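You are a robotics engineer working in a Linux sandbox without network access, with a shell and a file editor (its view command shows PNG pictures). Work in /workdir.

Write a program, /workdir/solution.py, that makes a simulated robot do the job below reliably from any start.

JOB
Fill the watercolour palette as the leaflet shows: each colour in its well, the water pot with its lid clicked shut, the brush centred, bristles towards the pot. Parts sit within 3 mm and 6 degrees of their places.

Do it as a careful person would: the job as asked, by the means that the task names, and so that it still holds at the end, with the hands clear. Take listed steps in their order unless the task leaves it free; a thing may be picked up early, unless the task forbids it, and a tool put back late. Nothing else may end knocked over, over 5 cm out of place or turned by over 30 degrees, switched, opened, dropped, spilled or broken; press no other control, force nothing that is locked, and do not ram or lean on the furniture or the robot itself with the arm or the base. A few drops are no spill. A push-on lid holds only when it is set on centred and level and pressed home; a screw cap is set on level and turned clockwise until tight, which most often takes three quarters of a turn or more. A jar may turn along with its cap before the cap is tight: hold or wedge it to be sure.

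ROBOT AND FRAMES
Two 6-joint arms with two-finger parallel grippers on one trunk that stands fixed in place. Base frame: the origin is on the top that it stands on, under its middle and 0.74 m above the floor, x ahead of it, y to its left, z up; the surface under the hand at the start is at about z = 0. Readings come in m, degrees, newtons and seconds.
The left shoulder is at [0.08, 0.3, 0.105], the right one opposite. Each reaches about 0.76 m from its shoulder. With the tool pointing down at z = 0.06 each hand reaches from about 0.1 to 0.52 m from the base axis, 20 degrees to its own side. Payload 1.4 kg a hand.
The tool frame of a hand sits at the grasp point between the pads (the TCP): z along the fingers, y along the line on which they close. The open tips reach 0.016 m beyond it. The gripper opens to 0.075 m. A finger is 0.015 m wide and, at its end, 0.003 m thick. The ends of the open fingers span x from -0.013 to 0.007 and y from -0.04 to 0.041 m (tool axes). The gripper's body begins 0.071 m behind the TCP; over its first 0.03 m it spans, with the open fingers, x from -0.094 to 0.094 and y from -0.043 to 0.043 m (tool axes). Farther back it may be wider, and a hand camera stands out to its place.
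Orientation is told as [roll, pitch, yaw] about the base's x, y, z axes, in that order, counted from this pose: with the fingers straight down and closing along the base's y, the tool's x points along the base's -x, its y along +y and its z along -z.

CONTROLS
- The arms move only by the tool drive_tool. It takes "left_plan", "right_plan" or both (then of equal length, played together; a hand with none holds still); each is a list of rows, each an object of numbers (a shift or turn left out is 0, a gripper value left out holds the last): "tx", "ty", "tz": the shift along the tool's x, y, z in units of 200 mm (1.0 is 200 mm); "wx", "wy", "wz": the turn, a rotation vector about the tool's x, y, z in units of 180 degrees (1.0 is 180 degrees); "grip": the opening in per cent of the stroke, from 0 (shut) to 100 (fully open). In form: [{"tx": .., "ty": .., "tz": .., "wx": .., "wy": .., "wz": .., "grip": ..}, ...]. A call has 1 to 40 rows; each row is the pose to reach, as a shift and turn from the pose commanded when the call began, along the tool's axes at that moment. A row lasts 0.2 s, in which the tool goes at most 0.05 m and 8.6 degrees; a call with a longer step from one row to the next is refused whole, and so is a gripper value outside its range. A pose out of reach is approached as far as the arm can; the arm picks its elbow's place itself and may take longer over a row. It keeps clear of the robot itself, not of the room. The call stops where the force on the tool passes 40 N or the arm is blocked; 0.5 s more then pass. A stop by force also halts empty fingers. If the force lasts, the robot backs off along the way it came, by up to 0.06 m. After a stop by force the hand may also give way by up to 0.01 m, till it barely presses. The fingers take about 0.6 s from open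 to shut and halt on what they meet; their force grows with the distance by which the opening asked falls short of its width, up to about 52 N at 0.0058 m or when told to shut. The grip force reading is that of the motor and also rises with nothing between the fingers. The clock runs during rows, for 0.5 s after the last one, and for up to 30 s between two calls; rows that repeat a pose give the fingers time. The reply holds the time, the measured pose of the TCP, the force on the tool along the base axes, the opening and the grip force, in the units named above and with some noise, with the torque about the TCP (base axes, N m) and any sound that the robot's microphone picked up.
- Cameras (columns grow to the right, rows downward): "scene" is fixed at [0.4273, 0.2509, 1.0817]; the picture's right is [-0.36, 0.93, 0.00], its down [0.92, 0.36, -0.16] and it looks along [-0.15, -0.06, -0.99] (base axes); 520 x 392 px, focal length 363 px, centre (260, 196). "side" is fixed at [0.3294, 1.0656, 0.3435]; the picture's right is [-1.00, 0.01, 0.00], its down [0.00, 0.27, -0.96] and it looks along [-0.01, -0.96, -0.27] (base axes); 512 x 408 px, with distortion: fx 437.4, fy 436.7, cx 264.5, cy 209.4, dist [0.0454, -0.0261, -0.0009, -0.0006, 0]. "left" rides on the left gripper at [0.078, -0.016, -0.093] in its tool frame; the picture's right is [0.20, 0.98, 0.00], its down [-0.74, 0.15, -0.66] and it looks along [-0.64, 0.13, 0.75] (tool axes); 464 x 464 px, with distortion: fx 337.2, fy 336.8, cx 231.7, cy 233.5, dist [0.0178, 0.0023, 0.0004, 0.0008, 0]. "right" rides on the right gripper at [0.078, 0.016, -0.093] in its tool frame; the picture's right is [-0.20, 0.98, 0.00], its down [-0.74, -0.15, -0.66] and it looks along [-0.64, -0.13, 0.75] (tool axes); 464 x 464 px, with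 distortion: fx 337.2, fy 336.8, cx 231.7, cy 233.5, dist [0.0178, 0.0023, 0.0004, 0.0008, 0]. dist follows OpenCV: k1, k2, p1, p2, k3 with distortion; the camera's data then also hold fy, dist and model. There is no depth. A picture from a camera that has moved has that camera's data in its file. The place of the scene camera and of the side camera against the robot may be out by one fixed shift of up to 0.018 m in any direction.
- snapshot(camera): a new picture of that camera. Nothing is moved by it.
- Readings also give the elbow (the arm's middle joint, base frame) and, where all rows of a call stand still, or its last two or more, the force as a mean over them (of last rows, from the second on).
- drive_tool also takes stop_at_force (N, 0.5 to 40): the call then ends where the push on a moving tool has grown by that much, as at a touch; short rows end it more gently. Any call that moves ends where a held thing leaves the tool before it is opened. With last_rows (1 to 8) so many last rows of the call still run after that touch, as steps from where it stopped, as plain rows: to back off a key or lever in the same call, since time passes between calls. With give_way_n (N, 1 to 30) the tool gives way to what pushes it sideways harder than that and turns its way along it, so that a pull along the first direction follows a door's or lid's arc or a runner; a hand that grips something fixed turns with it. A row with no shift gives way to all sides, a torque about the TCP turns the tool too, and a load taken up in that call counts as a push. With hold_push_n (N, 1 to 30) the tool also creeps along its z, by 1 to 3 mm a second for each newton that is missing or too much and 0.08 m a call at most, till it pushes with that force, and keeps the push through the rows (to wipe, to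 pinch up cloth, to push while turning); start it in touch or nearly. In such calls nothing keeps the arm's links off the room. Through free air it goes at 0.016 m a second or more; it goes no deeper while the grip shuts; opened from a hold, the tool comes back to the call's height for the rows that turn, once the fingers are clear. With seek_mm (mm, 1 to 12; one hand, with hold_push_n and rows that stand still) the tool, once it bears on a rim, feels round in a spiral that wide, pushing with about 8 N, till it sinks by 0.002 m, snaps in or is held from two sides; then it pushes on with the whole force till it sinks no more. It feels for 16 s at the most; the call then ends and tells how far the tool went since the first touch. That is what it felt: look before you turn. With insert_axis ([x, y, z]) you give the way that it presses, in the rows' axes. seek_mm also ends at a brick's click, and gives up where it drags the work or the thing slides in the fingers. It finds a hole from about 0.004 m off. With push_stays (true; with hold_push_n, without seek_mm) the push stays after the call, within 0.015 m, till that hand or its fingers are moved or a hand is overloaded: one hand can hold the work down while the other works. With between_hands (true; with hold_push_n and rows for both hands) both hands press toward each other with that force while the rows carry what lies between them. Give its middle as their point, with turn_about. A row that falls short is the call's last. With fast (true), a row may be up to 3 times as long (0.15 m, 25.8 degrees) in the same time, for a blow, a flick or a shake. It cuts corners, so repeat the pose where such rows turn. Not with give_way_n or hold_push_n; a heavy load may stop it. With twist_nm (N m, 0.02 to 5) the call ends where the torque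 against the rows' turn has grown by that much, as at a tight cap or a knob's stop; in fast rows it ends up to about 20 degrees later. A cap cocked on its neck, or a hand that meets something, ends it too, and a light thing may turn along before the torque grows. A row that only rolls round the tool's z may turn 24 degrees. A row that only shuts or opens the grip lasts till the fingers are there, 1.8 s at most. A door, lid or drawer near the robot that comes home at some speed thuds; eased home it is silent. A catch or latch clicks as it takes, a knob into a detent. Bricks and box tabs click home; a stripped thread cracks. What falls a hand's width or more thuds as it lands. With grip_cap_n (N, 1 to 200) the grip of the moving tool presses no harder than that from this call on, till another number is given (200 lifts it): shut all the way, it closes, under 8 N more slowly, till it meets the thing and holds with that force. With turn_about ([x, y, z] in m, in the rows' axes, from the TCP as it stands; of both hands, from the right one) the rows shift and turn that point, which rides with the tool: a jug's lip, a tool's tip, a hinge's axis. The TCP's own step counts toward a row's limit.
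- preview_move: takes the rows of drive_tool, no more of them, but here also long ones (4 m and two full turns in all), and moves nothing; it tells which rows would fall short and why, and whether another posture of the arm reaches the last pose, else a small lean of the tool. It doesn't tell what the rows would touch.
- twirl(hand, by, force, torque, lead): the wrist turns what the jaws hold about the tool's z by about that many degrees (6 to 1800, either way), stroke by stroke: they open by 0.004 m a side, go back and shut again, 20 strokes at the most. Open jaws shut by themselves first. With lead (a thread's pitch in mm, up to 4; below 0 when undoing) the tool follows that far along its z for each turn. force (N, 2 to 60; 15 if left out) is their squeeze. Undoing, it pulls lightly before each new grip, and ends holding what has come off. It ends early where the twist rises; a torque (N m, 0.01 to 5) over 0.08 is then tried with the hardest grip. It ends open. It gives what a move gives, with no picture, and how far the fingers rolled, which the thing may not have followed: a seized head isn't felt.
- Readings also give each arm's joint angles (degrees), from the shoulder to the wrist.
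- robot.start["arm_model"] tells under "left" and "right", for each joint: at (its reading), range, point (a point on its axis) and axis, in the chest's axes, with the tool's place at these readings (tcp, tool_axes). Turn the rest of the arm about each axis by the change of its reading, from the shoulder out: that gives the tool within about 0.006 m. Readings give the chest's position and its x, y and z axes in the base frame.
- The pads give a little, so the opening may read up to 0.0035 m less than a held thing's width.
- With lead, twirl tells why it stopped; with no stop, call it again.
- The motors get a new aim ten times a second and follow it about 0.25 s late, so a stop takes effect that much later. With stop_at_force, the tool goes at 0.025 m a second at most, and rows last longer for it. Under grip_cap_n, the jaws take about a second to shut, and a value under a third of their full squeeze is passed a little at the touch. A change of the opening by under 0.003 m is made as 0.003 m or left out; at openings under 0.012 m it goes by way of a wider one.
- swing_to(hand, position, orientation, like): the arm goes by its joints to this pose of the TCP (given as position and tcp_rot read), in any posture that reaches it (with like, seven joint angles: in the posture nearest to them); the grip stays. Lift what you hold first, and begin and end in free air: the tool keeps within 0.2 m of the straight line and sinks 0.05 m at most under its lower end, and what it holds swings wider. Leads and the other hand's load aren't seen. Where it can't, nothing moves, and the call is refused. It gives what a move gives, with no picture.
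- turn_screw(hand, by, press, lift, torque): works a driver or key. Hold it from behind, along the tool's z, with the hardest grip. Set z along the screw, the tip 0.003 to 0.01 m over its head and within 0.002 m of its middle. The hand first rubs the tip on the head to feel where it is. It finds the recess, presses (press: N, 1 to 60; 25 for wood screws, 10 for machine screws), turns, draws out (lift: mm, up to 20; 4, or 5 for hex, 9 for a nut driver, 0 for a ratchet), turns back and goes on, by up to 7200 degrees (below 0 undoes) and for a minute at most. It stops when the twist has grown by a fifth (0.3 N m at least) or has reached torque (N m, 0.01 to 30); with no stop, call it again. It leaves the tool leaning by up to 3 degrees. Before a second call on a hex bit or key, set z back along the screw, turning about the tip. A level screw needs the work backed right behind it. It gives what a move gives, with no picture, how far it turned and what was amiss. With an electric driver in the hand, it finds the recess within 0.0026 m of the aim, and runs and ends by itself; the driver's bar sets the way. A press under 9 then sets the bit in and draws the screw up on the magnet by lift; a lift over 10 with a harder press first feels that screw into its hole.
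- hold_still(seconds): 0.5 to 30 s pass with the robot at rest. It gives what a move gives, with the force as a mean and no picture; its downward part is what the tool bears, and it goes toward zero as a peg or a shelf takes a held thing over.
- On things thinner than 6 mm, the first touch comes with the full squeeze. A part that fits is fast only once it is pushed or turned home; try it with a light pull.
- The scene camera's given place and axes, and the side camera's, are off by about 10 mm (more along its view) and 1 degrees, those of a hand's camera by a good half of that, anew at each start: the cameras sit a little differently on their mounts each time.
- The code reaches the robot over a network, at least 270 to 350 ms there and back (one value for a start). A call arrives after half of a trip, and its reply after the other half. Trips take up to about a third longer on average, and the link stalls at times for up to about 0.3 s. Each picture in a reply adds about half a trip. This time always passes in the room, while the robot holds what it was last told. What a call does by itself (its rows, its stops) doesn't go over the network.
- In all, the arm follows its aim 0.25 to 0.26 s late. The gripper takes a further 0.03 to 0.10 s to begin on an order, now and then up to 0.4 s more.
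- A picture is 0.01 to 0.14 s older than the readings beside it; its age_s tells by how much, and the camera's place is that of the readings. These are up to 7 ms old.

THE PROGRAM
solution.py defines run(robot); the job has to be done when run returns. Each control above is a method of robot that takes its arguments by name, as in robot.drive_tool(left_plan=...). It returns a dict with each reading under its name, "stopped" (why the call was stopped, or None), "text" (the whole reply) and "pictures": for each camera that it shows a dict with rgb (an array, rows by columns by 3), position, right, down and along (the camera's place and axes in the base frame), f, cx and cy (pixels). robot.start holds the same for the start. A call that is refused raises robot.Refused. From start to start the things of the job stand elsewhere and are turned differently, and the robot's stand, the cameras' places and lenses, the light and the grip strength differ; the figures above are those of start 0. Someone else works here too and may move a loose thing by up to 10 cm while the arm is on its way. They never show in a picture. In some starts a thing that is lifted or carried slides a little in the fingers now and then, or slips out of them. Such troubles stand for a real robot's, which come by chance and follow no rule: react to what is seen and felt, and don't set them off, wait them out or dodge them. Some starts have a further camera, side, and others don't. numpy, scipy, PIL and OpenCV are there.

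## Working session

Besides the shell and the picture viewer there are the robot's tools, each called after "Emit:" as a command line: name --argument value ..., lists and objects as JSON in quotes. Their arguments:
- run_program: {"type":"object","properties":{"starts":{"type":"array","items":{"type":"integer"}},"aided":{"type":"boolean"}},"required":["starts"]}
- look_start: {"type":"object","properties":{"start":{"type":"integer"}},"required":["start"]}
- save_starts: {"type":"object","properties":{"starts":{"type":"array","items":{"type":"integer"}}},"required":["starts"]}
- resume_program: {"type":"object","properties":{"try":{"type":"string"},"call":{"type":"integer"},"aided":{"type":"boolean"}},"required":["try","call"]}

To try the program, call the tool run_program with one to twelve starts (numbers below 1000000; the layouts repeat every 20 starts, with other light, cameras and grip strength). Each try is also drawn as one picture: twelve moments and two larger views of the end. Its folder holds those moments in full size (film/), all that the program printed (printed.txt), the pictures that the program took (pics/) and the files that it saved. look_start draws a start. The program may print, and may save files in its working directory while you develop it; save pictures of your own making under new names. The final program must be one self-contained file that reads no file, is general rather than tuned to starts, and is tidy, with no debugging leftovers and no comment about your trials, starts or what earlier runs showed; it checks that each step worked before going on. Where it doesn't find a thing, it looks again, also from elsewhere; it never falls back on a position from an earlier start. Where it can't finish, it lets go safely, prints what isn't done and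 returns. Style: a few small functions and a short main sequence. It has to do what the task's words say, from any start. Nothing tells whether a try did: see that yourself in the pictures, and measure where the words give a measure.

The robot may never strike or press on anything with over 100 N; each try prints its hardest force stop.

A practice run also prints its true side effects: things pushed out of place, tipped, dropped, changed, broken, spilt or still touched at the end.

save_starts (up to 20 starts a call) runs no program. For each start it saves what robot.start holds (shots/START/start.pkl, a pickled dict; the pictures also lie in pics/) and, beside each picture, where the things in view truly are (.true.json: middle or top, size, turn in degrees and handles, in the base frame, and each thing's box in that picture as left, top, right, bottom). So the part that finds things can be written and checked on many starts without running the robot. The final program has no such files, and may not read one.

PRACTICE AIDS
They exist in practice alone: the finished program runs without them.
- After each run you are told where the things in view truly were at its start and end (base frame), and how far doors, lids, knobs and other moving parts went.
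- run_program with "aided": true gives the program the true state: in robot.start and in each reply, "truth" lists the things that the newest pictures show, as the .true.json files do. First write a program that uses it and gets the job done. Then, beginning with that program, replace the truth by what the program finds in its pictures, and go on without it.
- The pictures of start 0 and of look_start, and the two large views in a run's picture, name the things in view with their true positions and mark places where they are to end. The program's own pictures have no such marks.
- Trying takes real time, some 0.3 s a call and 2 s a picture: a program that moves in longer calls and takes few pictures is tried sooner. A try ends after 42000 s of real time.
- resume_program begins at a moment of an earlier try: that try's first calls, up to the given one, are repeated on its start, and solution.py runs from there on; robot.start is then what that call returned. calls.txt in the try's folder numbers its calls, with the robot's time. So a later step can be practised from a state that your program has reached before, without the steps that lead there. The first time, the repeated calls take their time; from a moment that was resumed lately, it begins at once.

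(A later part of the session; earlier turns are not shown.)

```bash
cd /workdir && cat src/d_arm.py src/e_world.py
```

```text
# ---------------------------------------------------------------- the arm

JOINTS = [0, 1, 3, 4, 5, 6]
FRICTION = np.array([0.2, 0.35, 0.35, 0.35, 0.3, 0.25]) * DEG
SHAKE = np.array([0.3, 0.55, -0.7, 0.6, 0.3, 0.35]) * DEG
STIFFNESS = np.array([80, 80, 80, 22, 22, 22])
HUB = np.radians([0, 100, 65, 90])
STROKE, ELBOW_BEND, ELBOW_FOLD = 75 * MM, 32 * DEG, 125 * DEG
CAMERA = np.array([78, -16, -93]) * MM


class Chain:
    """The kinematics of an arm: three parallel joints between a base joint and a two-joint wrist."""

    def __init__(self, model, chest):
        self.rest, self.limits = np.radians(model['at'])[JOINTS], np.radians(model['range'])[JOINTS]
        self.points, self.axes = np.array(model['point'])[JOINTS] + chest, unit(np.array(model['axis'])[JOINTS])
        self.tool = pose(Rotation.from_matrix(np.transpose(model['tool_axes'])).as_matrix(), np.add(model['tcp'], chest))
        self.wrist = self.points[5] + self.axes[5] * ((self.points[4] - self.points[5]) @ self.axes[5])

    def motions(self, q):
        """How each link has moved from the model's posture."""
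        steps = [about(p, axis * a) for p, axis, a in zip(self.points, self.axes, q - self.rest)]
        return list(itertools.accumulate(steps, np.matmul))

    def forward(self, q):
        return self.motions(q)[-1] @ self.tool

    def inverse(self, T):
        """The joint angles for a pose, whatever their limits; None beyond the arm's length."""
        (base, shoulder, elbow, hand, _, _), (up, side, _, _, swivel, roll) = self.points, self.axes
        motion = T @ inv(self.tool)
        first = angle(self.wrist - base, apply(motion, self.wrist) - base, up)
        motion = about(base, -first * up) @ motion
        pointing = motion[:3, :3] @ roll
        pitch = angle(np.cross(side, roll), np.cross(side, pointing), side)
        fifth = angle(roll, turn(-pitch * side) @ pointing, swivel)
        sixth = angle(swivel, turn(-fifth * swivel) @ turn(-pitch * side) @ motion[:3, :3] @ swivel, roll)
        goal = apply(motion, self.wrist) + turn(pitch * side) @ (hand - self.wrist) - shoulder
        upper, fore = elbow - shoulder, hand - elbow
        cosine = (goal @ goal - upper @ upper - fore @ fore) / (2 * norm(upper) * norm(fore))
        if abs(cosine) > 1:
            return None
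        third = np.arccos(cosine) - angle(upper, fore, side)
        second = angle(upper + turn(third * side) @ fore, goal, side)
        middle = self.limits.mean(1)
        q = self.rest + [first, second, third, pitch - second - third, fifth, sixth]
        return (q - middle + np.pi) % (2 * np.pi) - np.pi + middle

    def load(self, q):
        """Roughly the torque of the arm's weight about each joint."""
        links = self.motions(q)
        masses = ((1, 1.3, self.points[1:3].mean(0)), (2, 1.0, self.points[2:4].mean(0)), (3, 0.5, self.points[4]),
                  (4, 0.4, self.points[4]), (5, 0.8, apply(self.tool, np.array([-44, 0, -110]) * MM)))
        moments = np.array([[*(mass * apply(links[link], place)), mass] for link, mass, place in masses])
        beyond = np.cumsum(np.vstack([np.zeros(4), moments])[::-1], 0)[::-1]
        arms = [b[:3] - b[3] * apply(link, p) for b, link, p in zip(beyond, links, self.points)]
        return np.sum(np.cross(arms, -9.8 * Z) * [link[:3, :3] @ a for link, a in zip(links, self.axes)], 1)


class Arm:
    """The left arm. Poses are true ones: the joints' offsets and sag are allowed for."""

    def __init__(self, robot):
        self.robot, self.reply = robot, robot.start
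        self.chain = Chain(robot.start['arm_model']['left'], robot.start['chest position'])
        self.told_mount = inv(self.chain.tool) @ Picture(robot.start['pictures']['left']).pose
        self.mount = pose(self.told_mount[:3, :3], CAMERA)
        self.offsets, self.sag = np.zeros(6), np.array([0, 0.0005, 0.0015, 0.012, 0.003, 0])
        self.angles, self.droop, self.heard = self.chain.rest, np.zeros(6), ''
        self.aim, self.adrift = self.chain.tool, True

    @property
    def opening(self):
        return self.reply['left_opening']

    @property
    def tool(self):
        return self.true_pose(self.angles)

    def true_pose(self, q):
        return self.chain.forward(q + self.offsets + self.sag * self.chain.load(q))

    def reaches(self, T, margin=3 * DEG):
        q = self.chain.inverse(T)
        low, high = self.chain.limits.T
        return q is not None and q[2] > ELBOW_BEND and all((low + margin < q - self.offsets) & (q - self.offsets < high - margin))

    def joints(self, T):
        q = self.chain.inverse(T)
        if q is None:
            raise Trouble('a pose is out of reach')
        return q - self.offsets - self.sag * self.chain.load(q)

    def call(self, control, **arguments):
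        try:
            return getattr(self.robot, control)(**arguments)
        except self.robot.Refused as refusal:
            raise Trouble(f'{control} was refused: {refusal}') from refusal

    def note(self, reply):
        self.reply, self.heard = reply, self.heard + str(reply.get('heard', ''))
        R = Rotation.from_euler('xyz', reply['left_tcp_rot'], degrees=True).as_matrix()
        self.read = pose(R @ DOWN, reply['left_position'])
        q = self.chain.inverse(self.read)
        self.angles = np.radians(reply['left_joint angles'])[JOINTS] if q is None else q

    def swing(self, T):
        """Go to a pose by the joints, which also tells anew what pose the robot was last commanded."""
        aim = self.chain.forward(self.joints(T))
        rot = Rotation.from_matrix(aim[:3, :3] @ DOWN).as_euler('xyz', degrees=True)
        self.note(self.call('swing_to', hand='left', position=aim[:3, 3].tolist(), orientation=rot.tolist(),
                            like=list(self.reply['left_joint angles'])))
        self.aim, self.adrift = aim, False

    def rows(self, aims):
        steps = [between(self.aim, T) / np.repeat([0.2, np.pi], 3) for T in aims]
        return [dict(zip(('tx', 'ty', 'tz', 'wx', 'wy', 'wz'), step.tolist())) for step in steps]

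    def allows(self, poses):
        """Whether the robot, which keeps clear of its own body, would let the tool get to the poses."""
        postures = [self.joints(T) for T in poses]
        hub = np.r_[postures[0][0], HUB, postures[0][5]]
        way = [*np.linspace(self.angles, hub, 7), *np.linspace(hub, postures[0], 7), *postures]
        return 'fall short' not in self.call('preview_move', left_plan=self.rows(map(self.chain.forward, way)))['text']

    def play(self, postures, opening=None, slack=20 * MM, **options):
        """Run through joint postures, one to a row, and end within the slack of the last one."""
        postures = np.clip(postures, *(self.chain.limits.T + [[DEG / 2], [-DEG / 2]]))
        for first in range(0, len(postures), 40):
            aims = [self.chain.forward(q) for q in postures[first:first + 40]]
            rows = self.rows(aims)
            if opening is not None:
                rows[0]['grip'] = float(np.clip(100 * opening / STROKE, 0, 100))
            self.note(self.call('drive_tool', left_plan=rows, **options))
            self.aim = aims[-1]
            if self.reply['stopped'] or norm(between(self.aim, self.read)[:3]) > slack:
                self.aim, self.adrift = self.read, True
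                raise Trouble(self.reply['stopped'] or 'the arm did not get where it was sent')

    def spaced(self, postures, step):
        """Postures from the commanded one through the given ones, at most a row's step apart."""
        out = [self.chain.inverse(self.aim)]
        for q in postures:
            start = out[-1]
            path = [self.chain.forward(start + f * (q - start)) for f in np.linspace(0, 1, 5)]
            gaps = np.array([between(A, B) for A, B in zip(path, path[1:])])
            count = int(4 * max(norm(gaps[:, :3], axis=1).max() / step, norm(gaps[:, 3:], axis=1).max() / (7 * DEG))) + 1
            out += [start + (q - start) * (i + 1) / count for i in range(count)]
        return out[1:]

    def glide(self, poses, step):
        """Move through nearby poses in straight lines, leading each joint by its friction."""
        here, path = self.tool, []
        for T in poses:
            gap = between(here, T)
            count = int(max(norm(gap[:3]) / step, norm(gap[3:]) / (6 * step))) + 1
            path += [self.joints(here @ nudge(gap * (i + 1) / count)) for i in range(count)]
            here = T
        postures, behind = [], self.angles
        for q in path:
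            lead = np.clip(2 * (q - behind), -FRICTION, FRICTION)
            postures.append(q + lead + self.droop)
            behind = np.clip(behind, q - FRICTION / 2, q + FRICTION / 2)
        self.play(self.spaced(postures, 0.04))

    def settle(self, T):
        """Go to a nearby pose and shake the joints free of their friction there."""
        q = self.joints(T)
        way = self.spaced([q + self.droop], 6 * MM)
        shakes = [way[-1] + SHAKE * size * (-1) ** i for i, size in enumerate(np.linspace(1.6, 0.6, 6)) for _ in range(2)]
        self.play(way + shakes + way[-1:])
        self.droop = np.clip(self.droop + 0.3 * (q - self.angles), -FRICTION, FRICTION)

    def lean_on(self, T, point, force):
        """Aim the joints beyond a pose, just so that their springs push a point down with about that force."""
        q = self.joints(T)
        levers = [(apply(self.chain.forward(q + 1e-4 * e) - self.chain.forward(q), point))[2] / 1e-4 for e in np.eye(6)]
        beyond = q - force * np.array(levers) / STIFFNESS
        self.play(self.spaced([beyond], 3 * MM) + [beyond] * 3, slack=np.inf)

    def grip(self, opening, force=None):
        options = {} if force is None else dict(grip_cap_n=force)
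        self.play([self.chain.inverse(self.aim)] * 2, opening, **options)

    def look(self):
        picture = Picture(self.robot.snapshot(camera='left')['pictures']['left'])
        q = self.chain.inverse(picture.pose @ inv(self.told_mount))
        self.angles = self.angles if q is None else q
        tool = self.tool
        picture.pose = tool @ self.mount
        picture.hand = [Solid(apply(tool, hull)) for hull in hand_hulls(self.opening)]
        return picture


# ---------------------------------------------------------------- the things on the table

def lying(step, turns, *tilts):
    """Attitudes with some tilts about a thing's x and y, each at all headings."""
    return [turn(yaw * DEG * Z) @ turn(np.r_[tilt, 0] * DEG) for tilt in tilts for yaw in range(0, turns, step)]


class Thing:
    """Something with an outline to find in pictures and convex hulls to keep clear of; it is round about its spindle."""
    tone, hulls, spindle, pose = 'white', (), np.zeros(3), None

    def __init__(self, name):
        self.name = name

    def solids(self):
        return [] if self.pose is None else [Solid(apply(self.pose, hull)) for hull in self.hulls]

    def covers(self, point):
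        """Whether a point lies on the thing as seen from above."""
        return any(solid.distance(np.r_[point[:2], solid.centre[2]]) < 6 * MM for solid in self.solids())


class Board(Thing):
    tone, hulls = 'grey', [box((640, 270, 30), -15 * Z)]

    def outline(self, eye):
        return frame((0, 0, 0), 640, 270, (40, 20), -1, 0, 0.02)


class Leaflet(Thing):
    hulls = [np.array([(x, y, z) for x in (-215, 215) for y, z in ((-100, 0), (52, 268), (100, 268), (100, 0))]) * MM]

    def outline(self, eye):
        a, b, c, d = (-210, -96, 2), (210, -96, 2), (210, 57, 265), (-210, 57, 265)
        return np.vstack([edge(a, b, Y, 30), edge(d, c, -Y, 30), edge(a, d, X, 20), edge(b, c, -X, 20)])


class Palette(Thing):
    hulls = [box((250, 150, 20), -10 * Z)] + [box((8, 17, 17), (x, -56, 8.5)) for x in (-40, 20)]
    rim = frame((0, 0, 0), 250, 150, (30, 18), -1, 0, 0.02)

    def __init__(self, parts):
        super().__init__('palette')
        self.parts = parts

    def outline(self, eye):
        return np.vstack([self.rim] + [part.mark() + np.r_[part.place[:3, 3], np.zeros(7)] for part in self.parts])


class Part(Thing):
    """A thing that belongs at a place in the palette's frame."""
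    bite, twins, flips = 7 * MM, [np.eye(4)], [np.eye(4)]
    axis, slack, doubt = Z, 0, (10, 10, 4, 10, 10, 10)
    play, depth, shade, handle = 3 * MM, 3.5 * MM, 0.18, np.zeros(3)

    def __init__(self, name, place=None, tint=None):
        super().__init__(name)
        self.place, self.tint, self.last_seen, self.done = place, tint, None, False

    def lose(self):
        if self.pose is not None:
            self.last_seen, self.pose = self.pose[:3, 3], None

    def mismatch(self, picture, T):
        """How unlike the part's colour the picture is at a pose, allowing for glare, shade and a colour cast."""
        tint, points = self.look_from(unit(apply(inv(T), picture.eye)))
        points = apply(T, points)[picture.shows(apply(T, points))]
        if len(points) < 4:
            return 2.0
        gain, oddness = self.lighting(picture, T)
        error, glare, shade = gain * picture.colour(points) - tint, 0.3 * np.subtract(250, tint), self.shade * np.array(tint)
        return oddness + np.sqrt(error @ np.linalg.solve(100 * AXES + np.outer(glare, glare) + np.outer(shade, shade), error))

    def lighting(self, picture, T):
        """A gain that makes up for the light on it, and how far what should be white about it is not."""
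        return 1, 0

    def look_from(self, side):
        """The colour that it shows to one side, and where."""
        return self.tint, self.face

    def mark(self):
        """What shows of its place on the palette."""
        return np.zeros((0, 10))

    def up(self):
        """Which of its sides lies uppermost, in its own frame."""
        return max(np.vstack([AXES, -AXES]), key=self.pose[2, :3].dot)

    def closings(self):
        """The directions in which the fingers can close on it, in its own frame."""
        return [axis for axis in np.vstack([AXES, -AXES]) if not axis @ self.up()]

    def extent(self, axis):
        return np.ptp(self.hulls[0] @ axis)

    def lands(self, up):
        """How far from upright it comes to rest when it is let go with that side up."""
        planes = self.shape.planes
        return np.arccos(-planes[np.argmax(planes[:, :3] @ up / planes[:, 3]), 2])

    def shape(self):
        return Solid(self.hulls[0])


class Pan(Part):
    hulls, twins, flips = [box(PAN_SIZE)], [np.eye(4), pose(turn(np.pi * Z))], [np.eye(4), pose(turn(np.pi * Y))]
    paint, groove = frame((0, 0, 6.7), 21.3, 33.3, (6, 9)), frame((0, 0, 6.9), 21.9, 33.9, (4, 6))
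    rim, well = frame((0, 0, 7), 22.6, 34.6, (5, 7)), frame(-Z, 25.2, 37.2, (4, 5))
    face, shade = grid((-4, 0, 4), (-8, 0, 8), [7]) * MM, 0.1
    rests = lying(15, 180, (0, 0)) + lying(20, 360, (20, 0), (0, 25), (90, 0), (0, 90))

    def outline(self, eye):
        inner = [self.paint] if self.name != 'white pan' else [self.groove] * int(norm(eye) < 0.16)
        return np.vstack([tub_outline(eye)] + inner * int(unit(eye)[2] > 0.2))

    def lighting(self, picture, T):
        across = self.rim[:, None, :3] + np.linspace(-0.7, 0.7, 5)[:, None] * MM * self.rim[:, None, 6:9]
        colours, blur = picture.sample(picture.pixels(apply(T, across))), 0.2 * norm(T[:3, 3] - picture.eye)
        white = np.percentile(colours[np.arange(len(colours)), colours.min(2).argmax(1)], 60, axis=0).clip(1)
        return (235 / white.mean() / (1 + blur)) ** 0.6, 20 * max(0.8 - blur - white.min() / white.max(), 0)

    def look_from(self, side):
        return (self.tint, self.face) if side[2] > 0.2 else (PAINTS['white'], self.face * [0.5, 0.5, 0])

    def mark(self):
        return self.paint[1::2] if self.done else self.well

    def ways_in(self):
        """Dip one corner into the well, draw it into the well's corner, and lay the pan level."""
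        for sides in grid((-1, 1), (-1, 1), [0]):
            tilt, corner = np.cross(Z, sides * [7.5, 5, 0]) * DEG, (sides - Z) * PAN_SIZE / 2 * MM
            yield [shift((sides * aside + Z * up) * MM) @ about(corner, tilt * share)
                   for aside, up, share in ((-2.6, 11, 1), (-2.6, 2.5, 1), (5, 2.5, 1), (5, 1, 0.2), (1, -1.5, 0))]


class Round(Part):
    spindle, twins = Z, [level((0, 0, 0), yaw * DEG) for yaw in range(0, 360, 15)]

    def up(self):
        return unit(self.pose[2, :3] * ([0, 0, 1] if abs(self.pose[2, 2]) > 0.7 else [1, 1, 0]))

    def closings(self):
        return ring(16) if self.up()[2] else [side * np.cross(Z, self.up()) for side in (-1, 1)]


class Pot(Round):
    tone, hulls, bite, depth = 'grey', [drum(22, -18, 18)], 15 * MM, 5 * MM
    face, rests = ring(8) * 12 * MM + 18 * MM * Z, [AXES] + lying(15, 360, (15, 0), (90, 0))

    def outline(self, eye):
        blur = max(0.5, 4 * norm(eye))
        return np.vstack(drum_outline(eye, 21.6 + blur, 17.9, 1) + [circle(17.9 * Z, 21.6 - blur, 36)] * int(eye[2] > 0))

    def mark(self):
        return super().mark() if self.done else circle(-8 * Z, 22.8, 24)

    def ways_in(self):
        for side in ring(4):
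            tilt, edge_point = np.cross(Z, side) * 6 * DEG, (22 * side - 18 * Z) * MM
            yield [shift((side * aside + Z * up) * MM) @ about(edge_point, tilt * share)
                   for aside, up, share in ((-2.5, 15, 1), (-2.5, 6.5, 1), (5, 6.5, 1), (5, 3, 0.2), (1, 0, 0), (0, -5, 0))]


class Lid(Round):
    tone, hulls, bite, depth = 'grey', [drum(25, -6, 6)], 9 * MM, 3.3 * MM
    face, rests = ring(8) * 15 * MM + 6 * MM * Z, [AXES] + lying(30, 360, (15, 0))

    def outline(self, eye):
        return np.vstack(drum_outline(eye, 25.1, 5.6, 0))

    def ways_in(self):
        for side in ring(4):
            tilt, edge_point = np.cross(Z, side) * 12 * DEG, (23 * side - 6 * Z) * MM
            yield [shift((side * aside + Z * up) * MM) @ about(edge_point, tilt * share)
                   for aside, up, share in ((4, 14, 1), (4, 0, 1), (-6, 0, 1), (-6, -1, 0.4), (-3, -3, 0), (0, -1, 0))]


class Brush(Part):
    tone, hulls, bite = 'red', [box((173, 11, 11))], 10 * MM
    face, rests = np.linspace(-55 * MM * X, 20 * MM * X, 9), lying(4, 360, (0, 0))
    axis, slack, doubt = X, 0.1, (10, 10, 4, 2, 2, 5)
    spindle, play, handle = X, 1.8 * MM, -7 * MM * X

    def outline(self, eye):
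        handle = ((-86.7, -61.5, (3, 5.45), 6), (-61.5, 38.3, (5.45, 5.45), 18))
        sides = [side for a, b, radii, count in handle for side in limb(a * X, b * X, radii, eye, count)]
        return np.vstack(sides + [band(-86.7, 3, eye, X, 1), band(38.3, 5.3, eye, -X, 1), band(58.5, 5, eye, X, 0)])

    def closings(self):
        return [Y, -Y]

    def ways_in(self):
        yield [shift(up * MM * Z) for up in (17, 0)]


def all_parts():
    """The parts in the order of the leaflet's steps, each with its place."""
    pans = [Pan(f'{colour} pan', shift((well + Z) * MM), PAINTS[colour]) for colour, well in zip(PAINTS, WELLS)]
    return pans + [Pot('water pot', shift((POT_WELL + 8 * Z) * MM), (175, 173, 169)),
                   Lid('lid', shift((POT_WELL + 23 * Z) * MM), (108, 176, 169)),
                   Brush('brush', shift(np.array([1.4, -56, 10.5]) * MM), (200, 100, 85))]
```

```bash
cd /workdir && cat src/f_clear.py src/g_calibrate.py src/h_bench.py
```

```text
# ---------------------------------------------------------------- keeping clear of them

def wire(corners, gap):
    """The corners, and points along all lines between them."""
    points = np.vstack([np.linspace(a, b, int(norm(a - b) / gap) + 2) for a, b in itertools.combinations(corners, 2)])
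    return np.vstack([corners, points[np.unique((points / (0.6 * gap)).round(), axis=0, return_index=True)[1]]])


ARM_BASE = np.array([0.06, 0.3, 0])
RIGHT_BASE, RIGHT_REST = np.array([0.06, -0.3, 0]), np.array([0.24, -0.48, 0.14])
FIXTURES = [Solid(corners) for corners in (
    box((4000, 4000, 100), -50 * Z), drum(58, 0, 110), drum(52, 0, 170) + ARM_BASE,
    np.vstack([drum(32, 0, 800), drum(65, 0, 400) + RIGHT_BASE]),
    np.vstack([drum(65, 0, 400) + RIGHT_BASE, drum(80, -20, 260) + RIGHT_REST]))]
FLOOR = Solid(box((4000, 4000, 60)))
BALL = unit(grid(*[(-1, 0, 1)] * 3))
FINGER_POINTS = np.vstack([wire(np.array(piece) * MM, gap * MM) for piece, gap in zip(FINGER_PIECES, (6, 16))])
BODY_POINTS = np.vstack([wire(box((108, 110, 26), (-42, 0, -78)), 30 * MM), drum(34, -190, -130) - 44 * MM * X,
                         np.linspace([-0.01, 0, -0.11], CAMERA, 8)])


def clearance(arm, T, opening, solids, load=np.zeros((0, 3))):
    """The least gap between the hand, with the points that it carries, and the solids."""
    finger = FINGER_POINTS + Y * opening / 2
    camera = arm.mount[:3, 3] + 19 * MM * BALL + 5 * MM * unit(CAMERA)
    wrist = apply(T @ inv(arm.chain.tool), arm.chain.wrist)
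    motor = wrist + 0.055 * unit(np.cross(np.cross(Z, wrist - ARM_BASE), -T[:3, 2])) + 0.045 * BALL
    points = np.vstack([apply(T, np.vstack([finger, finger * [1, -1, 1], BODY_POINTS, camera, load])), motor])
    return min(solid.distance(points).min() for solid in solids if norm(solid.centre - T[:3, 3]) < solid.radius + 0.3)


def outward(p):
    return unit((p - ARM_BASE) * [1, 1, 0])


def stance(p, lean, roll):
    """The tool's axes over a place: leaned away from the arm's base, then rolled."""
    return turn(heading(outward(p)) * Z) @ turn(-lean * DEG * Y) @ DOWN @ turn(roll * DEG * Z)


def exits(arm, T):
    """Postures above a pose, drawn in or leaned only as far as need be."""
    out, found = outward(T[:3, 3]), []
    for height in (0.012, 0.025, 0.045, 0.08, 0.13):
        options = sorted(grid((0, 15, 30, 50, 80, -20), (0, 7, 15, 30)), key=lambda c: abs(c[0]) + 2 * c[1])
        poses = (shift(height * Z - back * MM * out) @ about(T[:3, 3], lean * DEG * np.cross(out, Z)) @ T for back, lean in options)
        found += [arm.joints(above) for above in itertools.islice(filter(arm.reaches, poses), 1)]
    return found


def route(arm, goal, opening, solids, load):
    """The shortest of some chains of postures that lead to a pose clear of the solids."""
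    start, first, last = arm.tool, arm.angles, arm.joints(goal)
    ends = [(T[:3, 3], clearance(arm, T, opening, solids, load) - 2 * MM) for T in (start, goal)]

    @functools.cache
    def free(a, b, margin):
        for q in np.linspace(a, b, int(np.abs(np.subtract(b, a)).max() / (3 * DEG)) + 3)[1:]:
            T = arm.true_pose(q)
            need = min([margin] + [gap + 0.25 * max(norm(T[:3, 3] - p) - 0.01, 0) for p, gap in ends])
            if clearance(arm, T, opening, solids, load) < need:
                return False
        return True

    hubs = [[np.r_[first[0] * a + last[0] * (1 - a), HUB, first[5] * b + last[5] * (1 - b)]]
            for a, b in grid((0, 0.5, 1), (0, 0.5, 1))]
    hubs += [[np.r_[0, HUB, q[5]] for q in (first, last)]]
    ups, downs = ([[]] + [[q] for q in exits(arm, T)] for T in (start, goal))
    paths = [[first] + up + hub + down + [last] for up in ups for hub in [[]] + hubs for down in downs]
    paths.sort(key=lambda path: norm(np.diff(path, axis=0) * [1, 1, 1, 0.5, 0.5, 0.2], axis=1).sum())
    for margin, path in itertools.product((13 * MM if len(load) else 20 * MM, 8 * MM, 2 * MM), paths):
        if all(free(tuple(a), tuple(b), margin) for a, b in zip(path, path[1:])):
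            return path[1:]
    raise Trouble('there is no clear way for the arm')


def viewpoints(arm, target, solids, distance, roll=0, lean=0):
    """Poses from which the hand's camera looks steeply at a place, past the fingertips; the best come first."""
    options = []
    for leaning, rolling, farther, raise_by in grid(range(-10, 50, 10), range(-100, 101, 25), (0, 0.03, 0.07), (14, 0)):
        R = stance(target, leaning, rolling)
        ray = R @ arm.mount[:3, :3] @ turn(raise_by * DEG * X) @ Z
        T = pose(R, target - (distance + farther) * ray - R @ arm.mount[:3, 3])
        cost = 60 * (1 + ray[2]) + 150 * farther + abs(rolling - roll) / 6 + abs(leaning - lean) / 6 - raise_by / 5
        options.append((cost, T))
    for _, T in sorted(options, key=lambda option: option[0]):
        if arm.reaches(T) and arm.joints(T)[2] < ELBOW_FOLD and clearance(arm, T, STROKE, solids) > 25 * MM:
            yield T


# ---------------------------------------------------------------- calibration

def find_mount(arm, picture):
    """Where the hand's camera sits against the fingers, from their outline in its picture."""
    fingers = Thing('fingers')
    fingers.tone, fingers.outline = 'grey', lambda eye: finger_outline(arm.opening)
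    picture.pose, picture.hand = pose(arm.told_mount[:3, :3], CAMERA), []
    guesses = [shift(depth * MM * picture.pose[:3, 2] + across * MM * picture.pose[:3, 0])
               for depth in range(-21, 22, 3) for across in (-8, 0, 8)]
    T, score = picture.search(fingers, guesses, 0.02, (8, 8, 8, 0.4, 0.4, 0.4))
    return inv(T) @ picture.pose, score


def fit_arm(arm, views, palette):
    """Joint offsets and camera mount that make all views agree on a level palette; gives its pose."""
    mount = arm.mount

    def misfit(x):
        arm.offsets, arm.mount = x[:6], mount @ nudge(x[6:12])
        lying = level(np.r_[palette[:2, 3], PALETTE_TOP] + x[12:15], heading(palette[:, 0]) + x[15])
        return lying, np.array([between(arm.true_pose(q), lying @ inv(seen) @ inv(arm.mount)) for q, seen in views])

    spread = np.r_[np.array([0.2, 1.5, 1.5, 2, 2, 3]) * DEG, [0.5 * MM] * 3, [0.3 * DEG] * 3, 0.1, 0.1, 1.5 * MM, 1]
    noise = np.repeat([0.7 * MM, 0.2 * DEG], 3)
    best = least_squares(lambda x: np.r_[(misfit(x)[1] / noise).ravel(), x / spread], np.zeros(16), x_scale=spread, loss='soft_l1')
    lying, errors = misfit(best.x)
    return lying, np.median(norm(errors[:, :3], axis=1))


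# ---------------------------------------------------------------- the arm among the things

TILTS = np.vstack([12 * ring(8), 24 * ring(8)])
STEEP = np.sin(24 * DEG)


def headings(p, step, turns=360):
    return [level(p, yaw * DEG) for yaw in range(0, turns, step)]


def levelled(T, height):
    return level(np.r_[T[:2, 3], height], heading(T[:, 0]))


def steep(part, eye):
    """Whether a part is seen steeply enough, as against its top and the table, for its edges to be trusted."""
    return min(unit(eye - part.pose[:3, 3])[2], unit(apply(inv(part.pose), eye)) @ part.up()) > STEEP


class Bench:
    """The arm, where the things are believed to be, and what the hand holds."""

    def __init__(self, robot):
        self.robot, self.arm, self.parts = robot, Arm(robot), all_parts()
        self.palette, self.board, self.leaflet = Palette(self.parts), Board('board'), Leaflet('leaflet')
        self.clutter, self.held, self.grasp, self.correction = [], None, None, np.eye(4)
        self.grasps_tried, self.ways_tried, self.tries, self.misses, self.unsure = [], [], 0, 0, False

    def solids(self, *apart):
        things = [self.palette, self.board, self.leaflet] + self.parts
        return FIXTURES + self.clutter + [solid for thing in things if thing not in apart for solid in thing.solids()]

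    def set_palette(self, T):
        self.palette.pose, self.unsure = T, False
        for part in self.parts:
            if part.done:
                part.pose = T @ part.place

    def travel(self, goal, opening=None):
        """Go to a pose in free air, round everything that is known; slowly and low with a load."""
        load = apply(self.grasp, wire(self.held.hulls[0], 12 * MM)) if self.held else np.zeros((0, 3))
        path = route(self.arm, goal, max(self.arm.opening, opening or 0), self.solids(self.held) + [FLOOR], load)
        postures = self.arm.spaced(path, 0.014 if self.held else 0.03) + path[-1:]
        self.arm.play(postures, opening, slack=25 * MM if self.arm.adrift else 10 * MM)
        if self.arm.adrift:
            self.arm.swing(goal)

    def view(self, target, distance, roll=0, lean=0, opening=STROKE):
        """Take a picture of a place from above."""
        for T in itertools.islice(viewpoints(self.arm, target, self.solids() + [FLOOR], distance, roll, lean), 0, 25, 5):
            try:
                self.travel(T, opening)
                return self.arm.look()
            except Trouble:
                continue
        raise Trouble('there is no place to look from')

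    def spot(self, thing, picture, spread, turns=(), axes=AXES, firmness=1):
        """A thing's pose in a picture and its score: near where it was, unless it fits much better shifted or turned."""
        picture.blockers = self.solids(thing, self.board)[len(FIXTURES):]
        near = picture.fit(thing, thing.pose, spread, axes)
        if near[1] > 0.7:
            return near
        spindle = thing.pose[:3, :3] @ thing.spindle
        turns = [vector - spindle * (spindle @ vector) for vector in np.reshape(turns, (-1, 3)) @ axes.T * DEG]
        guesses = [thing.pose] + [about(thing.pose[:3, 3], vector) @ thing.pose for vector in turns]
        far, score = picture.search(thing, guesses, 0.015, spread, axes)
        jump = norm(between(thing.pose, far) / np.repeat([MM, DEG], 3))
        return (far, score) if score > near[1] + 0.04 + 0.006 * firmness * jump else near

    def check_palette(self, picture):
        T, score = self.spot(self.palette, picture, (4, 4, 2, 0.5, 0.5, 1))
        self.unsure = score < 0.42
        if self.unsure:
            raise Trouble('the palette is not where it was')
        self.set_palette(T)

    def sees(self, part, picture, spread=(3, 3, 2, 4, 4, 4)):
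        """Whether a part lies about where it is thought to; it is then known more exactly."""
        T, score = self.spot(part, picture, spread, TILTS)
        print('   mismatch', round(part.mismatch(picture, T), 1))
        if score < 0.43 or part.mismatch(picture, T) > 7:
            return False
        part.pose = levelled(T, T[2, 3]) if T[2, 2] > np.cos(4.5 * DEG) else T
        return True

    def check_loose(self, part, picture):
        if steep(part, picture.eye) and not self.sees(part, picture):
            part.lose()
            raise Trouble(f'the {part.name} is not where it was')

    def release(self):
        part, self.held = self.held, None
        part.pose = self.arm.tool @ self.grasp
        return part

    def feel_grip(self):
        """Whether a part is between the fingers; one that no longer is counts as lost."""
        if self.held and abs(self.arm.opening + MM - self.held.extent(self.grasp[1, :3])) > 4 * MM:
            self.release().lose()
        return self.held is not None

    def check_held(self, part, picture):
        """Find how the part sits between the fingers."""
        if not self.feel_grip():
            raise Trouble(f'the {part.name} is not between the fingers')
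        tool = self.arm.tool
        part.pose = tool @ self.grasp
        T, score = self.spot(part, picture, (1.5, 0.4, 1.5, 1, 3, 1), np.outer(range(-35, 36, 10), Y), tool[:3, :3], 2)
        if score > 0.4:
            part.pose, self.grasp = T, inv(tool) @ T
```

```bash
cd /workdir && cat src/i_survey.py
```

```text
# ---------------------------------------------------------------- finding the large things

PLAN = np.dstack(np.meshgrid(np.arange(0, 0.9, 0.002), np.arange(-0.4, 0.8, 0.002), [0.015], indexing='ij'))
ASIDE = [pose(stance(place, 0, 0), place) for place in np.array([[0.14, 0.46, 0.11], [0.17, 0.62, 0.14]])]


def mounds(picture):
    """Corners of hulls round the large yellow things that lie about, such as a rag."""
    red, green, blue = np.moveaxis(picture.sample(picture.pixels(PLAN)), -1, 0)
    yellow = (green - blue - np.maximum(red - green, 0) > 32) & picture.shows(PLAN.reshape(-1, 3)).reshape(red.shape)
    count, labels = cv2.connectedComponents(cv2.morphologyEx(yellow.astype(np.uint8), cv2.MORPH_OPEN, np.ones((15, 15))))
    patches = [PLAN[labels == label] * [1, 1, 0] for label in range(1, count)]
    rims = [points[ConvexHull(points[:, :2]).vertices] for points in patches]
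    return [np.vstack([rim, 0.6 * rim + 0.4 * rim.mean(0) + 0.05 * Z]) for rim in rims]


def overview(bench):
    """Move the arm aside and find the large things in the fixed camera's picture, which is returned."""
    for aside in ASIDE[::1 if bench.held else -1]:
        bench.travel(aside)
        scene = Picture(bench.robot.snapshot(camera='scene')['pictures']['scene'])
        scene.pose = bench.correction @ scene.pose
        guesses = headings((0.35, 0.15, PALETTE_TOP), 3)
        T, score = scene.search(bench.palette, guesses, 0.25, (30, 30, 25, 1, 1, 2), tries=12)
        print('palette', score)
        if score > 0.4:
            bench.set_palette(levelled(T, PALETTE_TOP))
            scene.pose = bench.palette.pose @ inv(T) @ scene.pose
            furnish(bench, scene)
            if bench.board.pose is not None:
                return scene
    raise Trouble('the palette and its board are not in sight')


def furnish(bench, scene):
    """Place the board, the leaflet and any clutter."""
    for thing, height, away in ((bench.board, BOARD_TOP, 0), (bench.leaflet, 0, 0.25)):
        guesses = [T @ shift(away * Y) for T in headings(np.r_[bench.palette.pose[:2, 3], height], 2)]
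        T, score = scene.search(thing, guesses, 0.15, (20, 20, 3, 0.3, 0.3, 2), tries=12)
        thing.pose = levelled(T, height) if score > 0.35 else thing.pose
        print(thing.name, score)
    scene.blockers = bench.leaflet.solids() + [Solid(apply(bench.palette.pose, box((270, 170, 40))))]
    bench.clutter = [Solid(corners) for corners in mounds(scene)]
    scene.blockers = bench.leaflet.solids() + FIXTURES[1:]


def calibrate(bench):
    """Look at the palette from several sides to learn where the hand truly is."""
    arm, palette, views = bench.arm, bench.palette, []
    if bench.leaflet.pose is not None:
        bench.clutter.append(Solid(apply(bench.leaflet.pose, np.vstack([corner + 0.025 * BALL for corner in Leaflet.hulls[0]]))))
    for aside, roll, lean, distance in ((0, 0, 0, 0.24), (50, -75, 0, 0.18), (50, 50, 20, 0.2), (-40, 100, 10, 0.18),
                                        (-40, -25, 30, 0.18), (0, -100, 10, 0.22), (-20, 25, -10, 0.18)):
        middle = palette.pose[:3, 3]
        picture = bench.view(middle + aside * MM * outward(middle), distance, roll, lean)
        guesses = [shift(up * Z) @ about(middle, yaw * DEG * Z) @ palette.pose for yaw in range(-6, 7, 2) for up in (-0.01, 0, 0.01)]
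        T, score = picture.search(palette, guesses, 0.05, (20, 20, 20, 4, 4, 4))
        print('calibration view', score)
        if score > 0.5:
            views.append((arm.angles, inv(picture.pose) @ T))
            palette.pose = levelled(T, PALETTE_TOP)
    if len(views) < 4:
        raise Trouble('the hand does not see the palette well enough')
    palette.pose, error = fit_arm(arm, views, palette.pose)
    print('offsets', np.degrees(arm.offsets), error)


def get_ready(bench):
    arm = bench.arm
    arm.mount, _ = find_mount(arm, Picture(bench.robot.start['pictures']['left']))
    arm.call('swing_to', hand='right', position=RIGHT_REST.tolist(), orientation=[0, -5, -45])
    arm.swing(shift(0.03 * Z) @ arm.tool)
    overview(bench)
    seen = bench.palette.pose
    calibrate(bench)
    bench.correction = bench.palette.pose @ inv(seen)


# ---------------------------------------------------------------- finding the parts

def blobs(picture, least):
    """Places within reach that have edges on all sides as seen from above, the plainest first."""
    plan = cv2.GaussianBlur(picture.sample(picture.pixels(PLAN)), (0, 0), 0.8)
    slope, walls = np.stack(np.gradient(plan, axis=(0, 1)), -1), []
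    for x, y, _ in ring(12):
        wall = np.maximum(norm(slope @ [x, y], axis=2) - 0.6 * norm(slope @ [y, -x], axis=2), 0)
        walls.append(np.max([np.roll(wall, (round(r * x), round(r * y)), (0, 1)) for r in range(2, 14)], 0))
    enclosed = cv2.GaussianBlur(np.exp(np.log1p(walls).mean(0)), (0, 0), 3)
    peaks = (enclosed == cv2.dilate(enclosed, np.ones((15, 15)))) & (enclosed > least)
    points = PLAN[peaks][np.argsort(-enclosed[peaks])]
    return [p for p in points[picture.shows(points)] if 0.09 < norm(p - ARM_BASE) < 0.69]


def ground(bench, eye, point):
    """The place on the pot, the palette, the board or the table where a thing lies that is seen through a point."""
    pots = [(POT_TOP, part) for part in bench.parts if part.done and isinstance(part, Pot)]
    for top, thing in pots + [(PALETTE_TOP, bench.palette), (BOARD_TOP, bench.board), (MM, None)]:
        foot = eye + (point - eye) * (top + 0.01 - eye[2]) / (point[2] - eye[2]) - 0.01 * Z
        if thing is None or any(solid.distance(foot - 5 * MM * Z) < 0 for solid in thing.solids()):
            return foot


def sightings(bench, picture, scene, points, wanted):
    """What the things at some points of a picture could be: a part, its pose and a cost for each guess."""
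    found = []
    for probe, weight in PROBES:
        parts = [part for part in wanted if type(part) is type(probe)]
        for point in points[:1 if isinstance(probe, Brush) else None] * bool(parts):
            foot = ground(bench, picture.eye, point)
            guesses = [pose(R, foot + Z * probe.extent(R[2]) / 2) for R in probe.rests]
            T, score = picture.search(probe, guesses, 0.6 * probe.extent(Y) + probe.slack, probe.doubt, tries=3)
            score *= weight * min(0.2 + picture.shows(apply(T, picture.trace(probe.outline, T)[0][:, :3])).mean(), 1)
            for part, flip in itertools.product(parts * int(score > 0.5), probe.flips):
                cost = 15 * (0.8 - score) + 10 * norm(T[:3, 3] - picture.eye) + 4 * np.sqrt(abs(1 - (T @ flip)[2, 2]))
                found.append((part, T @ flip, cost + part.mismatch(picture, T @ flip) + part.mismatch(scene, T @ flip)))
    return found


def match(found, wanted):
    """Give each part one sighting, no two of them at the same place, in the cheapest way; returns the costs."""
    places, best = [], {}
    for part, T, cost in sorted(found, key=lambda sighting: sighting[2]):
        if all(norm(T[:3, 3] - p) > 0.02 for p in places):
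            places.append(T[:3, 3])
        best.setdefault((part, np.argmin([norm(T[:3, 3] - p) for p in places])), (cost, T))
    options = [[best.get((part, i), (UNLIKE, None)) for i in range(len(places) + len(wanted))] for part in wanted]
    costs = {}
    for row, column in zip(*linear_sum_assignment([[cost for cost, _ in line] for line in options])):
        costs[wanted[row]], wanted[row].pose = options[row][column]
    return costs


def take_stock(bench):
    """Find the parts that are not where they were thought to be.

    The fixed camera tells where to look, and the hand's camera what lies there.
    """
    scene = overview(bench)
    if bench.held:
        return
    board, = bench.board.solids()
    hints = [p for p in blobs(scene, 10) if board.distance(p) < 0.25][:30]
    known = [part for part in bench.parts if part.done or any(part.covers(p) for p in hints)]
    wanted = [part for part in bench.parts if part not in known]
    found, costs = [], {}

    def look_at(target, roll):
        """Look for the wanted parts round a place; gives a test of what else that picture has shown well."""
        try:
            picture = bench.view(target, 0.17, roll)
        except Trouble:
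            return lambda p: False
        picture.blockers = scene.blockers
        near = [p for p in [target] + blobs(picture, 14) if norm(p - picture.eye) < 0.3]
        found.extend((part, T, cost) for part, T, cost in sightings(bench, picture, scene, near, wanted)
                     if all(norm(T[:3, 3] - other.pose[:3, 3]) > 0.011 for other in known))
        costs.update(match(found, wanted))
        return lambda p: norm(p - picture.eye) < 0.23 and picture.shows(p + 0.03 * ring(4)).all()

    for part in wanted:
        part.lose()
    for part in wanted:
        if part.last_seen is not None and costs.get(part, UNLIKE) > 8:
            look_at(part.last_seen, 0)
    everywhere = sorted(TABLE[board.distance(TABLE) < 0.2], key=board.distance)
    for points, roll, limit in ((hints, 0, 8), (hints, 70, 10.5), (everywhere, -40, UNLIKE)):
        while True:
            sure = known + [part for part in costs if costs[part] < limit]
            points = [p for p in points if not any(part.covers(p) for part in sure)]
            if not points or len(sure) == len(bench.parts):
                break
            shown = look_at(points[0], roll)
            points = [p for p in points[1:] if not shown(p)]
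    print('stock', {part.name: round(float(cost), 1) for part, cost in costs.items()})


TABLE = np.array([p for p in grid(np.arange(0.03, 0.75, 0.05), np.arange(-0.3, 0.75, 0.05), [0.015]) if 0.1 < norm(p - ARM_BASE) < 0.67])
PROBES = [(Pan('white pan'), 0.88), (Pan('pan'), 1), (Pot('pot'), 1), (Lid('lid'), 1), (Brush('brush'), 1)]
UNLIKE = 13
```

```bash
cd /workdir && cat src/j_plan.py src/k_handle.py
```

```text
# ---------------------------------------------------------------- planning grasps
# A grasp is the part's pose in the tool's frame.

TIP = np.array([0.5, 0, 16]) * MM
DETOUR = 25
ASKEW = np.array([0 * X, 10 * X, -10 * X, 10 * Z, -10 * Z, 20 * X, -20 * X])


def backed(T, distance):
    """A pose of the tool drawn back between upward and its own axis."""
    return shift(distance * unit(Z - T[:3, 2])) @ T


def strain(arm, poses, opening, solids):
    """A cost for poses of the tool that are near the joints' limits or near the solids; inf if they fail."""
    if not all(arm.reaches(T) for T in poses):
        return np.inf
    gap = min(clearance(arm, T, opening, solids) for T in poses)
    roll = max(abs(arm.joints(T)[5]) for T in poses)
    return np.inf if gap < -2 * MM else max(5 - gap / MM, 0) ** 2 / 2 + (roll / (80 * DEG)) ** 2


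def cheapest(options, extra, best=(np.inf, None)):
    """The least sum of an option's own cost and its extra one, which is reckoned only where it can matter."""
    for cost, option in sorted(options, key=lambda item: item[0]):
        if cost >= best[0]:
            break
        best = min(best, (cost + extra(option), option), key=lambda item: item[0])
    return best


def best_way_in(bench, part, grasp):
    """The cost of the easiest way into the part's place, and its poses along it in the palette's frame."""
    solids, opening = bench.solids(part), part.extent(grasp[1, :3]) + 7 * MM

    def tool(T):
        return bench.palette.pose @ T @ inv(grasp)

    def cost(path):
        failed = sum(norm(T[:3, 3] - path[0][:3, 3]) < MM for T in bench.ways_tried)
        return 10 * (1 + tool(path[0])[2, 2]) + 3 * failed

    def trouble(path):
        return strain(bench.arm, [backed(tool(path[0]), 0.035), tool(path[0]), tool(path[-1])], opening, solids)

    paths = [[part.place @ step @ twin for step in way] for twin in part.twins for way in part.ways_in()]
    return cheapest([(cost(path), path) for path in paths], trouble)


def free_places(bench, part):
    """The roomiest places on the board within easy reach."""
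    solids = bench.solids(bench.board)[1:]
    places = apply(bench.board.pose, grid(np.arange(-280, 281, 20), np.arange(-100, 101, 20), [0]) * MM)
    room = np.min([solid.distance(places + 8 * MM * Z) for solid in solids], 0)
    return places[np.argsort(0.2 * np.abs(norm(places - ARM_BASE, axis=1) - 0.35) - np.minimum(room, 0.07))[:24:6]]


def best_way_down(bench, part, grasp):
    """The cost of setting the part down so that it lies more as it should, and its pose there."""
    solids, goal, options = bench.solids(part), bench.palette.pose @ part.place, []
    places, outline = free_places(bench, part), wire(part.hulls[0], 12 * MM)
    for yaw, lean in grid(range(0, 360, 20), range(-40, 41, 10)):
        R, *near = (turn(yaw * DEG * Z) @ DOWN @ turn((lean + more) * DEG * Y) @ grasp[:3, :3] for more in (0, -12, 12))
        off = min(norm(turn_vector(R.T @ goal[:3, :3] @ twin[:3, :3])) for twin in part.twins[:2])
        drop = part.extent(R[2]) / 2
        cost = DETOUR + abs(lean) / 5 + 12 * max(part.lands(other[2]) for other in near) + 5 * off + 300 * drop
        options += [(cost, pose(R, place + drop * Z)) for place in places]

    def trouble(T):
        points, tool = apply(T, outline), T @ inv(grasp)
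        on_board = np.abs(apply(inv(bench.board.pose), points)[:, :2] / [0.315, 0.13]).max() < 1
        if not on_board or min(solid.distance(points).min() for solid in bench.solids(part, bench.board)[1:]) < 0.015:
            return np.inf
        return strain(bench.arm, [backed(tool, 0.035), tool], part.extent(grasp[1, :3]) + 8 * MM, solids)

    return cheapest(options, trouble)


def ways_to_take(bench, part):
    """Costs and ways to take the part where it lies: the grasp to aim at, the one it gives, and the opening."""
    solids, options = bench.solids(part), []
    for (across, up), lean in itertools.product(part.holds(), range(-70, 71, 5)):
        tip = shift((part.extent(up) / 2 - part.bite + 6 * MM * abs(np.sin(lean * DEG))) * up)
        square = tip @ pose(np.c_[np.cross(up, across), across, -up] @ turn(lean * DEG * Y))
        grasp, variants = inv(square @ shift(-TIP)), []
        for askew, spare in itertools.product(ASKEW, (14, 9)):
            aim = inv(square @ pose(turn(askew * DEG)) @ shift(-TIP))
            failed = sum(norm(turn_vector(R.T @ (part.pose @ inv(aim))[:3, :3])) < 25 * DEG for R in bench.grasps_tried)
            variants.append((abs(lean) / 5 + norm(askew) / 1.5 + (14 - spare) / 2 + 6 * failed,
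                             (aim, grasp, part.extent(across) + (spare + norm(askew) / 4) * MM)))
        options.append(cheapest(variants, lambda way: strain(
            bench.arm, [backed(part.pose @ inv(way[0]), back) for back in (0.03, 0.01, 0)], way[2], solids)))
    return options


def choose_grasp(bench, part):
    options = ways_to_take(bench, part)
    best = cheapest(options, lambda way: best_way_in(bench, part, way[1])[0])
    if best[0] > DETOUR + 10:
        best = cheapest(options, lambda way: best_way_down(bench, part, way[1])[0], best)
    if best[1] is None:
        raise Trouble(f'there is no way to take the {part.name}')
    return best


# ---------------------------------------------------------------- handling the parts

GRIP_FORCE = 15


def take(bench, part):
    """Close in on a part by sight, grip it and lift it."""
    arm = bench.arm
    cost, (aim, grasp, opening) = choose_grasp(bench, part)
    print('take', part.name, round(cost, 1))
    planned = part.pose @ inv(aim)
    bench.travel(backed(planned, 0.03), opening)
    for distance in (0.008, 0, 0, None):
        bench.check_loose(part, arm.look())
        goal = part.pose @ inv(aim)
        if norm(between(planned, goal) / np.repeat([15 * MM, 10 * DEG], 3)) > 1:
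            raise Trouble(f'the {part.name} lies otherwise than it seemed')
        if distance is None or norm(goal[:3, 3] - arm.tool[:3, 3]) < 1.6 * MM:
            break
        arm.settle(backed(goal, distance))
    bench.grasps_tried.append(goal[:3, :3])
    arm.grip(0, GRIP_FORCE)
    seen = inv(arm.tool) @ part.pose
    squared = turn(np.cross(seen[:3, :3] @ grasp[1, :3], Y)) @ seen[:3, :3]
    bench.held, bench.grasp, arm.heard = part, pose(squared, seen[:3, 3] * [1, 0, 1]), ''
    arm.glide([backed(arm.tool, 0.02)], 8 * MM)
    bench.check_held(part, arm.look())


def let_go(bench):
    arm = bench.arm
    arm.grip(arm.opening + 8 * MM)
    part = bench.release()
    arm.glide([backed(arm.tool, 0.012), backed(arm.tool, 0.03)], 6 * MM)
    return part


def insert(bench, part, path):
    """Carry the held part over its place, line it up by sight, lead it in and let go if it has gone down."""
    arm = bench.arm

    def tool_at(T):
        return bench.palette.pose @ T @ inv(bench.grasp)

    bench.travel(backed(tool_at(path[0]), 0.03))
    for _ in range(4):
        picture = arm.look()
        bench.check_held(part, picture)
        bench.check_palette(picture)
        if norm(between(bench.palette.pose @ path[0], part.pose)[:3] * [1, 1, 0.6]) < 1.3 * MM:
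            break
        arm.settle(tool_at(path[0]))
    bench.ways_tried.append(path[0])
    arm.glide([tool_at(T) for T in path[1:]], 1.5 * MM)
    height = (arm.tool @ bench.grasp - bench.palette.pose @ part.place)[2, 3]
    print('   height', round(height / MM, 1))
    if height > part.depth:
        arm.glide([tool_at(path[0])], 3 * MM)
        raise Trouble(f'the {part.name} did not go in')
    let_go(bench)


def set_down(bench):
    """Put the held part on a free place, to be taken anew."""
    part = bench.held
    _, T = best_way_down(bench, part, bench.grasp)
    if T is None:
        raise Trouble(f'there is no place to set the {part.name} down')
    bench.travel(backed(T @ inv(bench.grasp), 0.03))
    bench.check_held(part, bench.arm.look())
    bench.arm.glide([shift(height * MM * Z) @ T @ inv(bench.grasp) for height in (8, -1)], 3 * MM)
    let_go(bench).lose()


def empty_hand(bench):
    """Set down whatever is still held, on the spot if there is no better place."""
    if bench.feel_grip() and not works(set_down, bench) and bench.feel_grip():
        tool = bench.arm.tool
        works(bench.arm.glide, [shift(-apply(tool @ bench.grasp, bench.held.hulls[0])[:, 2].min() * Z) @ tool], 3 * MM)
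        let_go(bench).lose()


def sits(bench, part, picture):
    """Whether a picture shows the part in its place."""
    picture.blockers = []
    if picture.shows(apply(bench.palette.pose @ part.place, part.hulls[0])).mean() < 0.7:
        return False
    bench.check_palette(picture)
    home = part.pose = bench.palette.pose @ part.place
    if not bench.sees(part, picture, (2, 2, 1.5, 4, 4, 3)):
        return False
    off = inv(home) @ part.pose
    print('home?', part.name, (between(home, part.pose) / np.repeat([MM, DEG], 3)).round(1))
    return norm(off[:2, 3]) < part.play and abs(off[2, 3]) < 3 * MM and part.axis @ off[:3, :3] @ part.axis > np.cos(5 * DEG)


def is_home(bench, part, picture):
    """Whether the part sits in its place, by this picture or else by a closer one; gives the last picture too."""
    if sits(bench, part, picture):
        return True, picture
    picture = bench.view((bench.palette.pose @ part.place)[:3, 3], 0.13 + part.extent(X) / 3)
    return sits(bench, part, picture), picture


def press_home(bench, lid):
    """Press on the middle of the lid with the shut fingers, ever harder, until it is heard to snap."""
    arm, top = bench.arm, apply(lid.pose, 6 * MM * Z)
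    stances = [(abs(lean - 8) / 5, pose(stance(top, lean, roll), top) @ shift(-TIP))
               for lean, roll in grid((0, 8, 16), range(-90, 91, 30))]
    _, T = cheapest(stances, lambda T: strain(arm, [backed(T, 0.03), T], 0, bench.solids(lid)))
    if T is None:
        raise Trouble('the lid cannot be reached')
    bench.travel(backed(T, 0.03), 0)
    bench.check_loose(lid, arm.look())
    T = shift(apply(lid.pose, 6 * MM * Z) - top) @ T
    arm.settle(backed(T, 4 * MM))
    for force in range(8, 45, 5):
        pressing = works(arm.lean_on, T, TIP, force)
        lid.done = 'snap' in arm.heard
        print('press', force, arm.reply['left_ft_force'], arm.heard)
        if lid.done or not pressing or arm.reply['left_ft_force'][2] > 31:
            break
    arm.lean_on(T, TIP, 0)
    arm.glide([backed(T, 0.03)], 6 * MM)


def attempt(bench, part):
    """Take a part and put it in its place, or down where it is easier to take."""
    if part.pose is None:
        raise Trouble(f'the {part.name} was not found')
    if not bench.held:
        take(bench, part)
    cost, path = best_way_in(bench, part, bench.grasp)
    print('way in', round(cost, 1))
    if cost > DETOUR + 10:
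        return set_down(bench)
    insert(bench, part, path)
    if not is_home(bench, part, bench.arm.look())[0]:
        raise Trouble(f'the {part.name} does not sit in its place')
    part.done = not isinstance(part, Lid)
    for _ in range(2):
        if not part.done:
            press_home(bench, part)


def fit_in(bench, part):
    """Keep at a part until it is in its place, looking round anew whenever something has gone wrong."""
    bench.grasps_tried, bench.ways_tried, sure, searches = [], [], True, 0
    for _ in range(10):
        if part.pose is None or not sure:
            bench.feel_grip()
            works(take_stock, bench)
        searches += part.pose is None
        sure = works(attempt, bench, part)
        if part.done or searches == 2:
            break
    works(empty_hand, bench)


def inspect(bench):
    """Look over the parts that were put in, and take note of any that no longer sit there."""
    *pans, pot, lid, brush = bench.parts
    picture = bench.view(bench.palette.pose[:3, 3], 0.17)
    for part in pans + [pot] * (not lid.done) + [brush]:
        if part.done:
            part.done, picture = is_home(bench, part, picture)


def works(step, *arguments):
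    """Whether a step goes through without trouble."""
    try:
        step(*arguments)
        return True
    except Trouble as trouble:
        print(f'{step.__name__}: {trouble}')
        return False


def run(robot):
    bench = Bench(robot)
    *_, pot, lid, _ = bench.parts
    if any(works(get_ready, bench) for _ in range(3)):
        for _ in range(3):
            for part in bench.parts:
                if not part.done and (part is not lid or pot.done):
                    fit_in(bench, part)
            if works(inspect, bench) and all(part.done for part in bench.parts):
                break
        works(bench.travel, ASIDE[1])
    missing = [part.name for part in bench.parts if not part.done]
    print(f'Not done: {", ".join(missing)}' if missing else 'The palette is filled.')
```

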